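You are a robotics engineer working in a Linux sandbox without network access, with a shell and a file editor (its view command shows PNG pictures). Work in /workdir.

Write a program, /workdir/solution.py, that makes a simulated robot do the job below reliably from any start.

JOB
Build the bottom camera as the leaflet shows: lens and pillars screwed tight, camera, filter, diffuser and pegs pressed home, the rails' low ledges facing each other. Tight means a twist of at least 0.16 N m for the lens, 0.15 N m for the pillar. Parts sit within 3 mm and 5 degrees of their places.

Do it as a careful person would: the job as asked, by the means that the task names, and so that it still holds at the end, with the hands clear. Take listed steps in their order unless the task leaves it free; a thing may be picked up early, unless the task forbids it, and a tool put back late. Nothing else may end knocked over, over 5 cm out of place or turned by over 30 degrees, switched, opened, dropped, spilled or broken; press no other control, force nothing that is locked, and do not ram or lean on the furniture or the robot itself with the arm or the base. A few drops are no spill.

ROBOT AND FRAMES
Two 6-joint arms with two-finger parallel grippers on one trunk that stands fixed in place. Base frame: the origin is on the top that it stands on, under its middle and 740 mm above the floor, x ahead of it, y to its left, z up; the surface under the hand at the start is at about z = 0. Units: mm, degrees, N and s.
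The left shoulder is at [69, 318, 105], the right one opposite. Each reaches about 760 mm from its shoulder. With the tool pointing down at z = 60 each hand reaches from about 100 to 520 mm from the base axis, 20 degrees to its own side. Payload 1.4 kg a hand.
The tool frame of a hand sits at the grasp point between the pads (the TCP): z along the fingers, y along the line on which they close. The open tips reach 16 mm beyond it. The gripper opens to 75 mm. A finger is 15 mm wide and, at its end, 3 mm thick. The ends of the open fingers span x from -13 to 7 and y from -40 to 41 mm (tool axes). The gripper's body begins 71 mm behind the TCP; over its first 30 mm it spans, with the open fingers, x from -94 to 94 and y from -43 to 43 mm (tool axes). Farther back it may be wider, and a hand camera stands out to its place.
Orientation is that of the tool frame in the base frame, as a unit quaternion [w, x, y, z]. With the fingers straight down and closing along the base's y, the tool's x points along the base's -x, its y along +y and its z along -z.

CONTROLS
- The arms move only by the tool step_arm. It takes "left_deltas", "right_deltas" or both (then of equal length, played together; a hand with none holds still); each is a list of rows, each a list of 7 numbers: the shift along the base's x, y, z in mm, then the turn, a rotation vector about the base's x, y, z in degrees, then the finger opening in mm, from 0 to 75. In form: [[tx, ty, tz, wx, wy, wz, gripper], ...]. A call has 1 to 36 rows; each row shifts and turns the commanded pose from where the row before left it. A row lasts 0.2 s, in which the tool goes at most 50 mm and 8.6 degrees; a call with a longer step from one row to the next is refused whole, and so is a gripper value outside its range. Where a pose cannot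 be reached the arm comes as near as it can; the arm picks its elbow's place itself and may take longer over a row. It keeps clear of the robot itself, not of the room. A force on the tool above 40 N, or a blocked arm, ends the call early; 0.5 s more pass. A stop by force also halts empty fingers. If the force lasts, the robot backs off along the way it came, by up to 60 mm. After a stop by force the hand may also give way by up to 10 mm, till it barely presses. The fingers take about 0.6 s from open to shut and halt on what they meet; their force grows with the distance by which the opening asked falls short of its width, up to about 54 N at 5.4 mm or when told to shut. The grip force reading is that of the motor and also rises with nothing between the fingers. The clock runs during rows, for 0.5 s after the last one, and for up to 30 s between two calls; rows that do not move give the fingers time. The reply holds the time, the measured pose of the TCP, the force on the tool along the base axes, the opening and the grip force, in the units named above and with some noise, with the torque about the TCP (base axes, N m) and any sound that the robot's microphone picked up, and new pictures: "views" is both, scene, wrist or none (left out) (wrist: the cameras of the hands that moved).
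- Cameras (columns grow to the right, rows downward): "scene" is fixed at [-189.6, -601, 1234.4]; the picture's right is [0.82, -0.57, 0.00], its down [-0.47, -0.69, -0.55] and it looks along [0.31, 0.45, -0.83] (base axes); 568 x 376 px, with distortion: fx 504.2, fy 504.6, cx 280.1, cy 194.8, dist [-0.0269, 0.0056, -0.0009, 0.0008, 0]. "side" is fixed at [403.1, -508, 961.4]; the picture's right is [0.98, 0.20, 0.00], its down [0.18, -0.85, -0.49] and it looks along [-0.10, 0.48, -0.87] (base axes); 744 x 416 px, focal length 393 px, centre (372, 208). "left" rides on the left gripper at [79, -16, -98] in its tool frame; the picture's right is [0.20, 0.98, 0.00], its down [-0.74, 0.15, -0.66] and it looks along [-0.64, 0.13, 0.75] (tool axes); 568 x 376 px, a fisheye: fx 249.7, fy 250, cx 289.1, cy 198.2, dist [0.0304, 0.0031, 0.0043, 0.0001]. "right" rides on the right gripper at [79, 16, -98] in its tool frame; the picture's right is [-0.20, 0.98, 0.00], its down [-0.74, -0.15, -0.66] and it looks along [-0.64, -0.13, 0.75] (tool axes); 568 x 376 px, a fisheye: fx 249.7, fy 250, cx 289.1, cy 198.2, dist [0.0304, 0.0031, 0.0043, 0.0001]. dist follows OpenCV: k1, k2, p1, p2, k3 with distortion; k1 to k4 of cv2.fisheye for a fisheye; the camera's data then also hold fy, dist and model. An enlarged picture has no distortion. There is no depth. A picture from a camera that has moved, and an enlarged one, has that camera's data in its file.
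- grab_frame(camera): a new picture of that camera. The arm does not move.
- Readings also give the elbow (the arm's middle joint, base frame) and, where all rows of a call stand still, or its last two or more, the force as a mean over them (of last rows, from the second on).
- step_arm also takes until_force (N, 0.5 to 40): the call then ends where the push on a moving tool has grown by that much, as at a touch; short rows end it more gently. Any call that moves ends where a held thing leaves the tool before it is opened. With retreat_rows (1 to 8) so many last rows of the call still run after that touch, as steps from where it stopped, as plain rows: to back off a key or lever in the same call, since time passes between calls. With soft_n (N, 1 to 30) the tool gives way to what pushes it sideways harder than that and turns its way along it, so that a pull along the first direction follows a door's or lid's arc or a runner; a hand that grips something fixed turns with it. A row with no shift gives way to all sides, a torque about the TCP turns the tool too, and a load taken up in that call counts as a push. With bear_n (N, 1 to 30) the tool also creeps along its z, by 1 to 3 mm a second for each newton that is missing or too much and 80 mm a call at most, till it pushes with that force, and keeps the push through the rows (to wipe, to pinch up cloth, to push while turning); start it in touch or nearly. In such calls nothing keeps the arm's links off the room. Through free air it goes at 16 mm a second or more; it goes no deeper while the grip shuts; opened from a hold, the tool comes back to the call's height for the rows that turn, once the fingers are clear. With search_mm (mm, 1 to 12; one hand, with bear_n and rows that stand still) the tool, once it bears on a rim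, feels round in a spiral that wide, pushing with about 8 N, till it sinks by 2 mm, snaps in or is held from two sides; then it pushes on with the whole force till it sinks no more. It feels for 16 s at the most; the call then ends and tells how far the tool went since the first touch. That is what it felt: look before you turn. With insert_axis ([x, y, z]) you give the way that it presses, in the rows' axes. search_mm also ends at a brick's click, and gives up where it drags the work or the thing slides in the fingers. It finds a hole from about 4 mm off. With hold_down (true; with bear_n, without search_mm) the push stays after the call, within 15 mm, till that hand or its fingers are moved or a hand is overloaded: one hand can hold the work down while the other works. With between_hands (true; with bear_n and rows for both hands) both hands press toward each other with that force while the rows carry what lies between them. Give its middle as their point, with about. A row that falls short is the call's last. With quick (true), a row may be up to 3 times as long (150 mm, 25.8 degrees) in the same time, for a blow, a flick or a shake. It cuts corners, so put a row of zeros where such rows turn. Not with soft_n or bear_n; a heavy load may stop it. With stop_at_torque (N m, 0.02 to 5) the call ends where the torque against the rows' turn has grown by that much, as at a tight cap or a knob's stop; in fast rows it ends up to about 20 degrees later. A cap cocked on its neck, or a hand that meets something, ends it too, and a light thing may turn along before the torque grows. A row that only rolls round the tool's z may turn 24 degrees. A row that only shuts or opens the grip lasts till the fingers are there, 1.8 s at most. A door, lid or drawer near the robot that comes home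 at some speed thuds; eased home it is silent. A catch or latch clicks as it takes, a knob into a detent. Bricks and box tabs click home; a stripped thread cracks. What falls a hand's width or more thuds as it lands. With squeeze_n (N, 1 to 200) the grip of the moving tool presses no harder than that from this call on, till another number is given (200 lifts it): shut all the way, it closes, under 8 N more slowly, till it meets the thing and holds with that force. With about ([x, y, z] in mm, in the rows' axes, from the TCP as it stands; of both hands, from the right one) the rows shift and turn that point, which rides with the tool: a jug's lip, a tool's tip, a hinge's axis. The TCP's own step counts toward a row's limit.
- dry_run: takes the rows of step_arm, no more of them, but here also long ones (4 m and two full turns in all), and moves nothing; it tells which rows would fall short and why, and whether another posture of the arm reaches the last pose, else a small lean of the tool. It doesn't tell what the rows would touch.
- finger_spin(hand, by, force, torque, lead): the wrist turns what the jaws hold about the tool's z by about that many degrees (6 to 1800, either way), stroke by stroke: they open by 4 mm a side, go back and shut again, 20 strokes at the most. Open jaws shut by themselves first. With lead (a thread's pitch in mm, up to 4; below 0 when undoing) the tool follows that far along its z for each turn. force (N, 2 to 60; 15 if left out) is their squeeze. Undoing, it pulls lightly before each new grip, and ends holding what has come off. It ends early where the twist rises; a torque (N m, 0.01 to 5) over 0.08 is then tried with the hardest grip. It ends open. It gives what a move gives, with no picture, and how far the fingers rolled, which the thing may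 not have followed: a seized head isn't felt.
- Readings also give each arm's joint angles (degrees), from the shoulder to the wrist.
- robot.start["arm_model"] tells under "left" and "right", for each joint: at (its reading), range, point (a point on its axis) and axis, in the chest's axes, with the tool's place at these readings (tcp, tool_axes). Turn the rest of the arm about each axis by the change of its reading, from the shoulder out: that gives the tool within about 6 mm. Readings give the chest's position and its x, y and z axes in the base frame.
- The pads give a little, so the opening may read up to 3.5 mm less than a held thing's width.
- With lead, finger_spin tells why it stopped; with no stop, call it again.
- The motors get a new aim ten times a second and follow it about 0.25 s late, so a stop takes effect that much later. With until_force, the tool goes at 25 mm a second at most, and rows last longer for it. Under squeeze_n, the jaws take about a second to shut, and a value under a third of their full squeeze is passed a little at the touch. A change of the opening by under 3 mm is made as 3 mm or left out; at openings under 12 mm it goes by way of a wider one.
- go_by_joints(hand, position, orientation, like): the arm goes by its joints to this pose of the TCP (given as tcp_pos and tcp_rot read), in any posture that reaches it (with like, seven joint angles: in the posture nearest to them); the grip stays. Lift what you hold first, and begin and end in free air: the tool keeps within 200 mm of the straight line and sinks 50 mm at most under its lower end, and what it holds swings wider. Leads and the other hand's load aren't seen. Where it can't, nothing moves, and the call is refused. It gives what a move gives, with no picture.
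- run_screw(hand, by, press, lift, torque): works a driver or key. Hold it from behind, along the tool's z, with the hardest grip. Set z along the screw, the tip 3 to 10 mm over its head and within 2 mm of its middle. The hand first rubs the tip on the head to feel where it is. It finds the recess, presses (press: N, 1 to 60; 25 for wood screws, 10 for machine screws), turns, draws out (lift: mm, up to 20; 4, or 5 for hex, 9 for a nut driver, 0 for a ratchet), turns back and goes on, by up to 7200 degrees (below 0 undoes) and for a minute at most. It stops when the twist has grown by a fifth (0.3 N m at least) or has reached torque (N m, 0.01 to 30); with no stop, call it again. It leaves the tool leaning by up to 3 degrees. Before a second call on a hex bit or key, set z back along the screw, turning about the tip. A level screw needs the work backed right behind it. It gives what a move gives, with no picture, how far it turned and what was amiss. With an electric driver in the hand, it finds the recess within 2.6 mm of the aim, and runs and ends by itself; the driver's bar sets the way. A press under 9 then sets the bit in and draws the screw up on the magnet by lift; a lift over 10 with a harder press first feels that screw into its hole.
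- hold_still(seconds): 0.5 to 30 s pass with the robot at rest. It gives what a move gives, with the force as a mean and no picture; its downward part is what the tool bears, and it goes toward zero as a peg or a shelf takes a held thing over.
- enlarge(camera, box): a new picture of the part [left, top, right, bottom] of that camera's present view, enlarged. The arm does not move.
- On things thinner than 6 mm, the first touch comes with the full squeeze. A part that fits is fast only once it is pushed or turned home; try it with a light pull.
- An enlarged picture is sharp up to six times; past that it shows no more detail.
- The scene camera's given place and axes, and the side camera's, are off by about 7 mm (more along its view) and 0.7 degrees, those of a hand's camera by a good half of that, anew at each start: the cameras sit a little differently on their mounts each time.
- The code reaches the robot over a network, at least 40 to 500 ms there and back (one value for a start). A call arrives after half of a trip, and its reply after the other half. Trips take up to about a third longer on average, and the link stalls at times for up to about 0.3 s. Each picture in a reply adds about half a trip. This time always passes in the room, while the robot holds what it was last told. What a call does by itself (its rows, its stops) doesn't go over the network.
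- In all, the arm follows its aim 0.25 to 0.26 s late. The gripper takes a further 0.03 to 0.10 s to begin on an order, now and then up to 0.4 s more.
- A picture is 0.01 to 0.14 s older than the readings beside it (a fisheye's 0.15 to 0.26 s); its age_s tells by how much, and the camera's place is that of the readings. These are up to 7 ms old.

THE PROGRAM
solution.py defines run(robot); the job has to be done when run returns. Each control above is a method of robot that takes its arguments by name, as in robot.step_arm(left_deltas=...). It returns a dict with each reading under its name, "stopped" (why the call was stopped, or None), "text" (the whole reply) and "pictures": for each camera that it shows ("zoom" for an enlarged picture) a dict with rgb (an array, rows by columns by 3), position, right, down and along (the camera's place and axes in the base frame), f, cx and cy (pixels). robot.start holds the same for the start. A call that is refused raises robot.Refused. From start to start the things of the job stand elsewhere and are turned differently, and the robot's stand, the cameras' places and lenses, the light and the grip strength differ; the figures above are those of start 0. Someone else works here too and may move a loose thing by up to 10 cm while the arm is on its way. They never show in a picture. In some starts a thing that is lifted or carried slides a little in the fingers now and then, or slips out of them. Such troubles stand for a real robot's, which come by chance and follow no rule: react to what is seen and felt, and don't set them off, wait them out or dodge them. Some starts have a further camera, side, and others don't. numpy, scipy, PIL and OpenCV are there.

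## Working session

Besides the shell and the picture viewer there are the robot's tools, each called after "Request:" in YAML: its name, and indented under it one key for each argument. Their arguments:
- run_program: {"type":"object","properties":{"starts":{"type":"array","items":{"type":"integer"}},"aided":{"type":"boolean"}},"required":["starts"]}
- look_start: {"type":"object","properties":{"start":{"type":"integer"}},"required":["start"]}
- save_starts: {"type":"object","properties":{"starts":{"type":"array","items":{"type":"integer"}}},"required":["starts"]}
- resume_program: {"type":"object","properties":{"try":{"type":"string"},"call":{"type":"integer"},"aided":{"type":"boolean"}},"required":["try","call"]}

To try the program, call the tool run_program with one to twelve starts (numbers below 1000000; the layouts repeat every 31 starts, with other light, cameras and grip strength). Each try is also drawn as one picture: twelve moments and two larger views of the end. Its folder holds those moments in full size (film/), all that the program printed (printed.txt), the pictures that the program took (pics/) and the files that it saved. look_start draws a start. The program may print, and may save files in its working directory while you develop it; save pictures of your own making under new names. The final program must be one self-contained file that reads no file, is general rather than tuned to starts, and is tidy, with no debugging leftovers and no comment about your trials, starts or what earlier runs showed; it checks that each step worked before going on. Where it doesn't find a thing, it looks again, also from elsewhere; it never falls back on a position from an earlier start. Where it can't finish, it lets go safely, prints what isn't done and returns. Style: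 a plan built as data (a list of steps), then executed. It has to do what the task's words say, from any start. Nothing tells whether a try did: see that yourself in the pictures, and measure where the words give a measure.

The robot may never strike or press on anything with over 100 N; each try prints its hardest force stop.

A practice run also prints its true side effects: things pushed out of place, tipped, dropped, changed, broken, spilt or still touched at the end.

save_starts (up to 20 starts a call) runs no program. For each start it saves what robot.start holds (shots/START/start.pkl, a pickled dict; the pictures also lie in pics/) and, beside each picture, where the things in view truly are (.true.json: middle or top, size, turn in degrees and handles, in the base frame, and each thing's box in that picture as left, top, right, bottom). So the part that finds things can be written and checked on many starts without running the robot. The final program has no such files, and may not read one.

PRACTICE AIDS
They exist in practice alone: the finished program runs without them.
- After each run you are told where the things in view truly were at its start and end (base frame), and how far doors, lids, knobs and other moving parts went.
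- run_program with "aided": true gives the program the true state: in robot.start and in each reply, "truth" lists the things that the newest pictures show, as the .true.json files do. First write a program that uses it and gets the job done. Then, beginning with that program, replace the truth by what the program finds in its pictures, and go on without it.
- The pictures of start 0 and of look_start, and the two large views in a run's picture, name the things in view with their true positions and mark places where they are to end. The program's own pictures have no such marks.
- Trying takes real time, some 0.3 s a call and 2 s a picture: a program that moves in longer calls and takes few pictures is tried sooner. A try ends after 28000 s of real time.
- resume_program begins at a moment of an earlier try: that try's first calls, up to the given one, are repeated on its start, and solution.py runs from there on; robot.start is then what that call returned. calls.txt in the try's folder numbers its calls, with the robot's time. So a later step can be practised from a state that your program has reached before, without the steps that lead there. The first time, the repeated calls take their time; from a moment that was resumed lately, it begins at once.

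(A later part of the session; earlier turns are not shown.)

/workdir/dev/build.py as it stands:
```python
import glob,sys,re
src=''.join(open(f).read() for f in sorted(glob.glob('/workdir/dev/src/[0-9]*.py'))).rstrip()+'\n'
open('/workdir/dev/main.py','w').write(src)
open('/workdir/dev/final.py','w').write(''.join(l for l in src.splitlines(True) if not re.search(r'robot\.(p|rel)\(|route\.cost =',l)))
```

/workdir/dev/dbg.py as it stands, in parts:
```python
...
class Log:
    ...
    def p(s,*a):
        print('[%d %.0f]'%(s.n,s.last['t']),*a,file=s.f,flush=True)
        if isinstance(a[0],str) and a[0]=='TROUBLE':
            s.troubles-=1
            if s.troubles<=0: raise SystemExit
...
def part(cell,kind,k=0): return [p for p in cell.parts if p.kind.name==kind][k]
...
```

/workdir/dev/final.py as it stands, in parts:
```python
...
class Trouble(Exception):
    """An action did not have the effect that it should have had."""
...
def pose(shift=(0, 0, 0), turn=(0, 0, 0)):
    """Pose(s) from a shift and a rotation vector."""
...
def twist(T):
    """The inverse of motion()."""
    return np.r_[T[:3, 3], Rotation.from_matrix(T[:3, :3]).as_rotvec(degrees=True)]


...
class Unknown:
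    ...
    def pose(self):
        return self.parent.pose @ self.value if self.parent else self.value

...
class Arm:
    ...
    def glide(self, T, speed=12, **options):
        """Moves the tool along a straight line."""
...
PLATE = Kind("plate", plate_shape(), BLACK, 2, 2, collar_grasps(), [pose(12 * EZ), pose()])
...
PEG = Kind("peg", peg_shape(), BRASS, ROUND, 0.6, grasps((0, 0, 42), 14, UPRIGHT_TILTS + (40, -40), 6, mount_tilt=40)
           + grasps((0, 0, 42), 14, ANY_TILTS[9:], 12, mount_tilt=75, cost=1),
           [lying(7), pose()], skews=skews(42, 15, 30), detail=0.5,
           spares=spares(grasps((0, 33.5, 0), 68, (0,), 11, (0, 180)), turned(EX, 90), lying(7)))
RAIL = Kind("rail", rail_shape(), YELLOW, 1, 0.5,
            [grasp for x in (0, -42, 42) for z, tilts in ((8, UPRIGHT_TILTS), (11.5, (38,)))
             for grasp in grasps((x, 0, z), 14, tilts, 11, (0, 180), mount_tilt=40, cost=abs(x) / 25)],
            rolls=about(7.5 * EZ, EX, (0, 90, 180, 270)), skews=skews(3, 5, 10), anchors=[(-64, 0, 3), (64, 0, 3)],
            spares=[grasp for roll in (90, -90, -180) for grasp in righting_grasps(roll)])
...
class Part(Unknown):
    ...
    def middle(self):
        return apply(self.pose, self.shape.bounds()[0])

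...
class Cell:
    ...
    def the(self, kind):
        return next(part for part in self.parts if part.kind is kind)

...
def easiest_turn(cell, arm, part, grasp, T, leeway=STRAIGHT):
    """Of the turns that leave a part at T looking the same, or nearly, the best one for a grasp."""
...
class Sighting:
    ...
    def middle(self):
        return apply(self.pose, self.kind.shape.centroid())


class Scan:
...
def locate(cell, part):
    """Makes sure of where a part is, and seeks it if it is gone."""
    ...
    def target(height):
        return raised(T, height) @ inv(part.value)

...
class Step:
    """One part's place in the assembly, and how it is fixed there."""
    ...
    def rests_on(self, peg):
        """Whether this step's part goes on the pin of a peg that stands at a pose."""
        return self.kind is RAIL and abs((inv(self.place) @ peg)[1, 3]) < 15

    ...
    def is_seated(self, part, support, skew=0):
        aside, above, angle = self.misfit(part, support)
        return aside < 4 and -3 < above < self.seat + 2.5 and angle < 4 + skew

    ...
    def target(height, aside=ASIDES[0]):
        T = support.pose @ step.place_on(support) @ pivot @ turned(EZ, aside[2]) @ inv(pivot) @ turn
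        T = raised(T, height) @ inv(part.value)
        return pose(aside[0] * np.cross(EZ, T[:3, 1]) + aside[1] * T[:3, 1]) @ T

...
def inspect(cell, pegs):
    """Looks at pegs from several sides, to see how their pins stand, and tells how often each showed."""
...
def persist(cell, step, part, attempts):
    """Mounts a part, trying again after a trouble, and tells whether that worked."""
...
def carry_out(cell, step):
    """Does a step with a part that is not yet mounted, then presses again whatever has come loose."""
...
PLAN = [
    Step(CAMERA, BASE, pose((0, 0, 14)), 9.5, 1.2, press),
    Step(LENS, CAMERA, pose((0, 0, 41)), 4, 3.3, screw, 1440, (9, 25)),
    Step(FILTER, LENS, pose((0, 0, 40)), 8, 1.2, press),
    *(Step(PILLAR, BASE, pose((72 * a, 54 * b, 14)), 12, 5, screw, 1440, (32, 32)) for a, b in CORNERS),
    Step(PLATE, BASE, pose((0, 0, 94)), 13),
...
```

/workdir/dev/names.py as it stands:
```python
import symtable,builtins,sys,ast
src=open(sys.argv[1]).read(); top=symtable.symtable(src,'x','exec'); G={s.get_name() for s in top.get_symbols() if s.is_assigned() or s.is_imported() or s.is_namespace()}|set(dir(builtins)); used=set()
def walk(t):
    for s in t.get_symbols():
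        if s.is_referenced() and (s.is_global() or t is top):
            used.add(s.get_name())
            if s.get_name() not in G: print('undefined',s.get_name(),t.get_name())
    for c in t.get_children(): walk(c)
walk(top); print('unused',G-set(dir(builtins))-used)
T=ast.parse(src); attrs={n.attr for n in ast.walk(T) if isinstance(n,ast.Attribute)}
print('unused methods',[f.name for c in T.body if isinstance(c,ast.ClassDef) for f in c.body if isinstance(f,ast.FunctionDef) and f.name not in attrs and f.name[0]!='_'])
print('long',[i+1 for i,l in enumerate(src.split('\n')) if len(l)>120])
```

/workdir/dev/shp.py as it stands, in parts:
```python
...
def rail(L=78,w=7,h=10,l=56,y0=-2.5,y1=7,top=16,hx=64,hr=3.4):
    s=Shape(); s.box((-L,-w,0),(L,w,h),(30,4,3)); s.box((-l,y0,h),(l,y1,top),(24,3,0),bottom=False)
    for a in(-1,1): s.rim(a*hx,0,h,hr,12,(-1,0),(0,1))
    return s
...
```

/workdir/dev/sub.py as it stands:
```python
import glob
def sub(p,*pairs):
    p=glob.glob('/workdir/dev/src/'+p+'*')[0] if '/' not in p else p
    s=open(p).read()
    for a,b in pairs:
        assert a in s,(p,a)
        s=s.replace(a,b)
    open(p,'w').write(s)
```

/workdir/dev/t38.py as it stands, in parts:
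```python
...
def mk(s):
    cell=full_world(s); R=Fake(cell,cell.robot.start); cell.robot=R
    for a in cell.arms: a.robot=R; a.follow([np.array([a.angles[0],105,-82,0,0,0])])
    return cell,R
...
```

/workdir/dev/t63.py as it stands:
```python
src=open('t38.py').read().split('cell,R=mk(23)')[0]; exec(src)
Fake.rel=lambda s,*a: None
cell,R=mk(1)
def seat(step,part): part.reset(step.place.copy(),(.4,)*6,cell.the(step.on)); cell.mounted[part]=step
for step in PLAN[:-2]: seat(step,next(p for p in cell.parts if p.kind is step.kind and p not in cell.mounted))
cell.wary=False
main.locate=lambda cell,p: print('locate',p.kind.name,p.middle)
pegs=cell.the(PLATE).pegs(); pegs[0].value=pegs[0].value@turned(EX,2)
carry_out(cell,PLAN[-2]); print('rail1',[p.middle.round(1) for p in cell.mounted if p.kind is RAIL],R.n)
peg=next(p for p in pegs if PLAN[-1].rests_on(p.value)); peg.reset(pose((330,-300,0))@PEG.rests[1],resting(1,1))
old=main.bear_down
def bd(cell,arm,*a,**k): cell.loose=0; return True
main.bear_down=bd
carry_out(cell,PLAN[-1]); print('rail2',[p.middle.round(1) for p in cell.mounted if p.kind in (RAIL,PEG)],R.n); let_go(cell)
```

View /workdir/pics/m3.png

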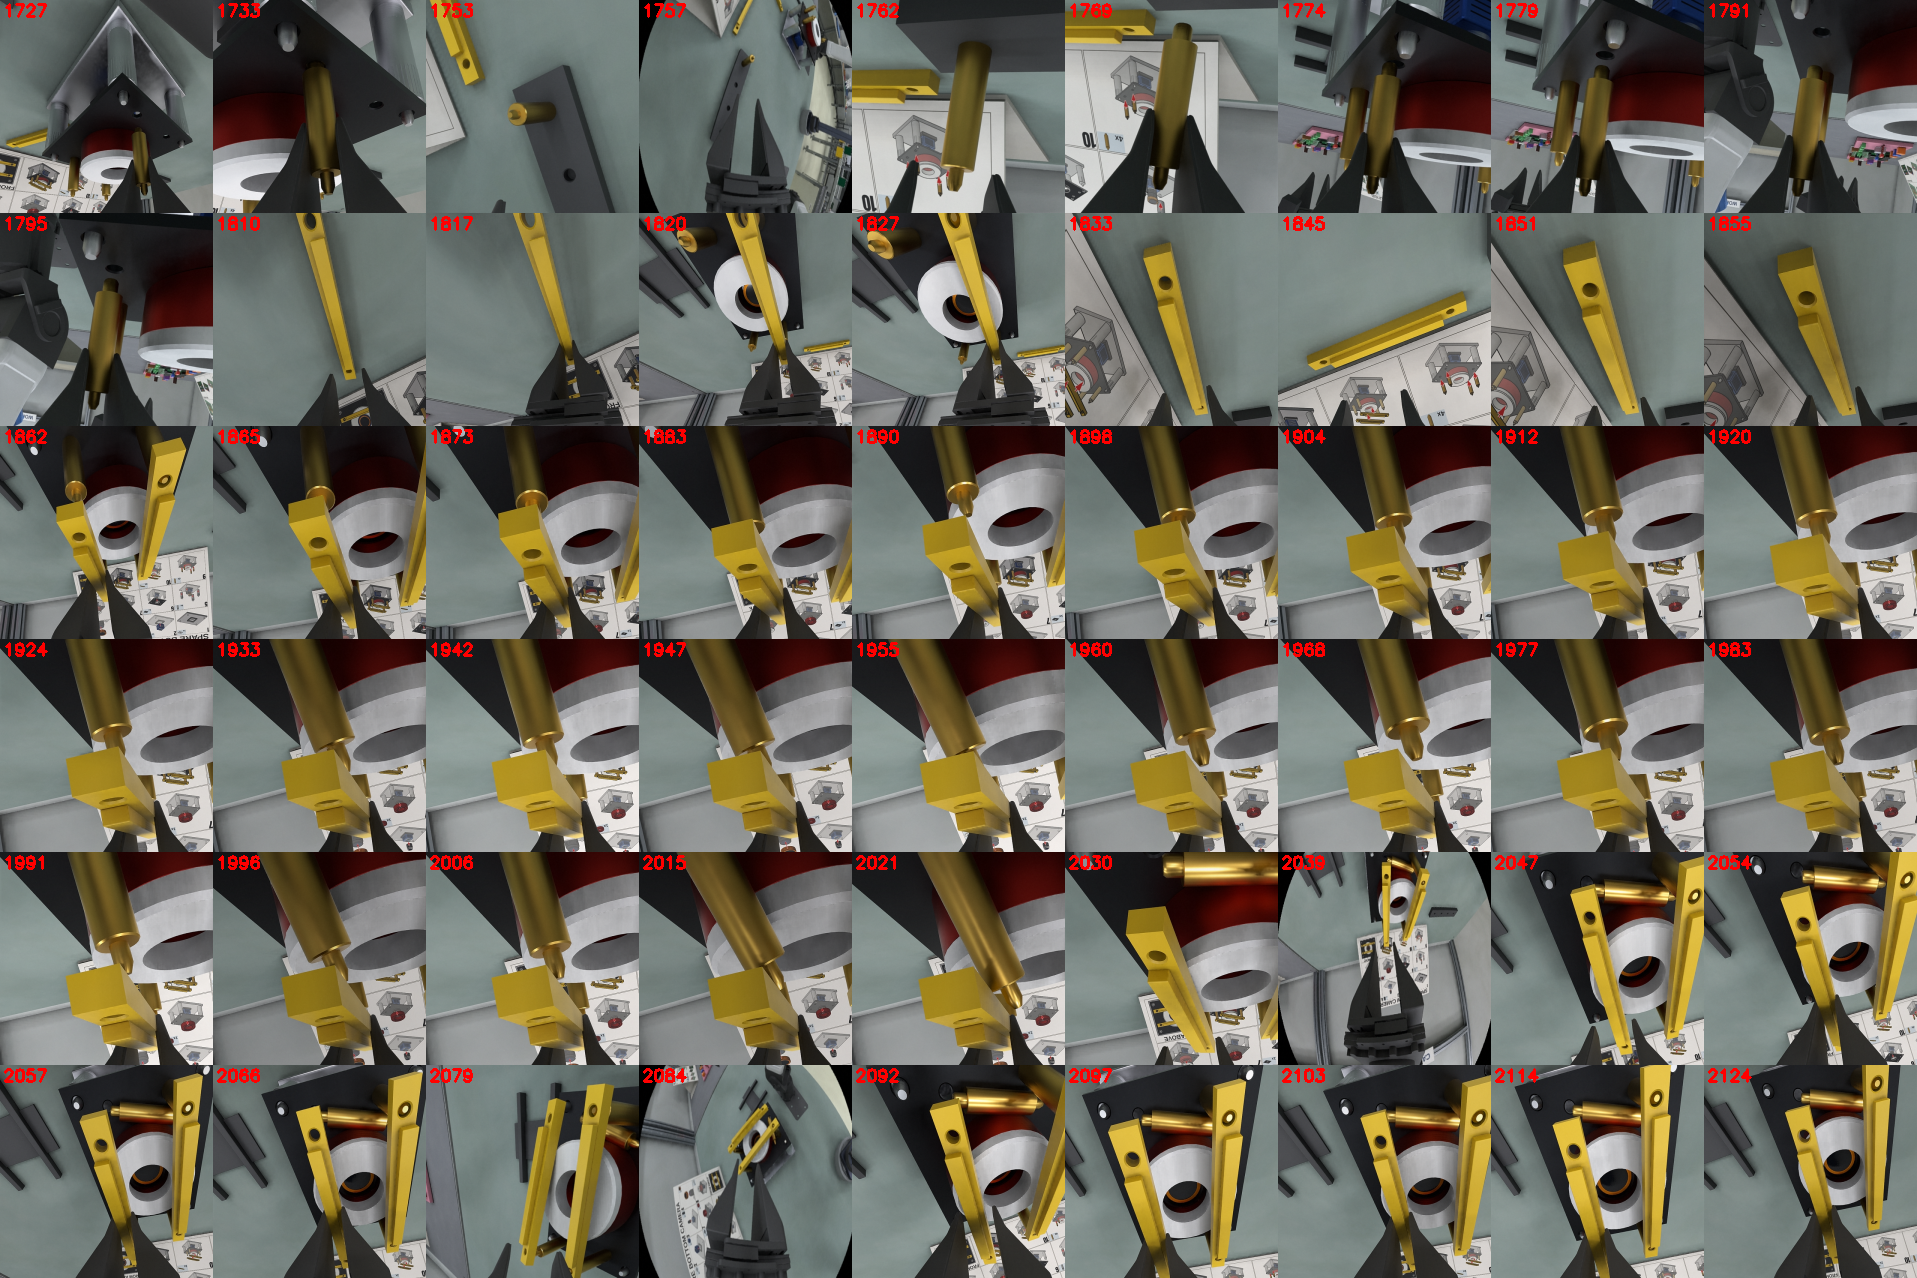

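```bash
cd /workdir/dev; cat > e92.py <<'E'
from sub import sub
sub('90_mount',
('''    part = arm.held
    turn = easiest_turn(cell, arm, part, arm.grasp, support.pose @ step.place, step.leeway)
''','''    part, loose = arm.held, cell.loose
    turn = easiest_turn(cell, arm, part, arm.grasp, support.pose @ step.place, step.leeway)
'''),
('''        arm.glide(target(step.free + 7, aside), 4)
''','''        arm.glide(target(step.free + 7, aside), 4)
        if any(cell.loose > loose or not stands(cell, peg) for peg in pegs_under(cell, step)):
            raise Trouble("one of its pegs has come loose")
'''),
('''def see_assembly(cell, arm, part):
''','''def pegs_under(cell, step):
    return [peg for peg, done in cell.mounted.items() if peg.kind is PEG and step.rests_on(done.place)]


def stands(cell, peg):
    return cell.mounted[peg].is_seated(peg, cell.the(PLATE), skew=0.5)


def see_assembly(cell, arm, part):
'''),
('''    pegs = [peg for peg, done in cell.mounted.items() if peg.kind is PEG and step.rests_on(done.place)]
    plate = cell.the(PLATE)
    if rail.parent not in cell.arms and rail.middle[2] > plate.middle[2] + 40:     # it covers them
        return
    for peg, seen in zip(pegs, inspect(cell, pegs)):
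        if not (seen and cell.mounted[peg].is_seated(peg, plate, skew=2)):
            locate(cell, peg)
        is_out = not cell.mounted[peg].is_seated(peg, plate, skew=2)
''','''    if rail.parent not in cell.arms and rail.middle[2] > cell.the(PLATE).middle[2] + 40:    # it covers them
        return
    pegs = pegs_under(cell, step)
    for peg, seen in zip(pegs, inspect(cell, pegs)):
        if not (seen and stands(cell, peg)):
            locate(cell, peg)
        is_out = not stands(cell, peg)
'''),
('''            cell.loose = max(cell.loose, 1)
            if not persist(cell, cell.mounted[peg], peg, 4 if is_out else 1) and is_out:
''','''            cell.loose = max(cell.loose, 1)
            if not persist(cell, cell.mounted[peg], peg, 5 if is_out else 1) and is_out:
'''))
E
python e92.py && python build.py && python names.py final.py; awk 'length>120' final.py; grep -n "\bstands\b\|\binspect\b" final.py
cat >> t63.py <<'E'
cell,R=mk(1)
for step in PLAN[:-2]: seat(step,next(p for p in cell.parts if p.kind is step.kind and p not in cell.mounted))
cell.wary=False; n=[0]; orig=Step.is_seated
def flaky(s,part,support,skew=0):
    if part.kind is RAIL and part.parent in cell.arms:
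        n[0]+=1
        if n[0]==4: cell.loose+=1
        if n[0]<8: print('try',n[0],twist(inv(support.pose@s.place)@part.pose).round(1)); return False
    return orig(s,part,support,skew)
Step.is_seated=flaky
carry_out(cell,PLAN[-2]); print('done',R.n,cell.loose)
E
timeout 100 python t63.py 2>&1 | tail -22
cp final.py final_C.py; rm -rf src_batchC; cp -r src src_batchC
cat > timer.txt <<'E'


_run = run


def run(robot):
    import time
    cut, began = CUT, time.time()

    class CutOff(BaseException):
        pass

    class Timed:
        def __getattr__(self, name):
            if name not in ("Refused", "start") and began < cut - 3000 and cut < time.time() < cut + 1200:
                print("CUT OFF by the practice clock")
                raise CutOff
            return getattr(robot, name)

    _run(Timed())
E
(cat final_C.py; sed "s/CUT, time/$(date -u -d '04:41:00' +%s), time/" timer.txt) > ../solution.py; tail -20 ../solution.py | head -8; python -c "import ast;ast.parse(open('../solution.py').read())"; grep -n "wall" dbg.py | head; grep -l "WALL LIMIT" ../runs/*/log.txt | head -3
```

```text
unused {'righting_grasps', 'run'}
unused methods []
long []
1019:    marks: object = None        # points that show its colour as it stands, if not all of it does
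1029:    def stands(self):
1562:        more = stopovers(cell, part, part.kind.stands, obstacles[cell.arms[0]], count)
2054:        """Whether this step's part goes on the pin of a peg that stands at a pose."""
2095:def stands(cell, peg):
2137:        if any(cell.loose > loose or not stands(cell, peg) for peg in pegs_under(cell, step)):
2296:def inspect(cell, pegs):
2314:    for peg, seen in zip(pegs, inspect(cell, pegs)):
2315:        if not (seen and stands(cell, peg)):
2317:        is_out = not stands(cell, peg)
2320:                put_aside(cell, rail.parent, RAIL.stands)
2365:                    put_aside(cell, arm, arm.held.kind.stands)
5 ROUTE rail [('right', 15, array([ 219.,  128.,  150.,   -0.,   -0., -100.]))] 7.2
rail1 [array([217.5, 128.3, 158. ])] 18
locate peg [ 330.   -300.     33.45]
20 ROUTE peg [('right', 3, array([ 152.,   75.,   92.,   -0.,   -0., -100.]))] 2.5
33 ROUTE rail [('left', 10, array([163., 138., 150.,   0.,   0.,  80.]))] 6.5
rail2 [array([206.3,  65.3, 125.4]), array([152.3,  74.8, 125.4]), array([174.5, 200.9, 125.4]), array([229.7, 191.2, 125.4]), array([217.5, 128.3, 158. ]), array([163.4, 137.9, 158. ])] 46
5 ROUTE rail [('right', 15, array([ 219.,  128.,  150.,   -0.,   -0., -100.]))] 7.2
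try 1 [ 0.2 -0.   0.   0.   0.   0. ]
try 2 [ 0.2 -0.   0.   0.   0.   0. ]
try 3 [ 0.2 -1.1  0.   0.   0.   1. ]
try 4 [ 0.2  1.1  0.   0.   0.  -1. ]
rail: one of its pegs has come loose
28 TROUBLE one of its pegs has come loose
50 ROUTE rail [('right', 12, array([ 219.,  128.,  150.,   -0.,   -0., -100.]))] 7.1
try 5 [ 0.1  0.  -0.1 -0.  -0.   0. ]
try 6 [ 0.1  0.  -0.1 -0.  -0.   0. ]
try 7 [ 0.1 -1.1 -0.1 -0.  -0.   1. ]
done 74 0


_run = run


def run(robot):
    import time
    cut, began = 1798346460, time.time()
12:        s.robot=robot; s.start=robot.start; s.Refused=robot.Refused; s.last=robot.start; s.n=0; s.truth=robot.start.get('truth'); s.f=open('log.txt','w'); s.g=open('texts.txt','w'); s.pic=0; s.t0=time.time(); s.wall=4200; s.troubles=99
22:            if time.time()-s.t0>s.wall: s.p('WALL LIMIT'); raise SystemExit
95:def go(robot,resume=None,steps=None,stop=99,wall=4200,troubles=6):
96:    R=Log(robot); R.wall=wall; R.troubles=troubles; hook(R); t0=time.process_time(); sv0,co0=main.survey,main.carry_out
121:def drops(robot,kinds,wall=1500,resume=None):
122:    R=Log(robot); R.wall=wall; hook(R); rng=np.random.default_rng(int(os.getcwd().split('start')[-1]))
175:def odd(robot,jobs,wall=6000):
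176:    R=Log(robot); R.wall=wall; hook(R)
../runs/035_start5/log.txt
../runs/036_start0/log.txt
../runs/036_start10/log.txt
```

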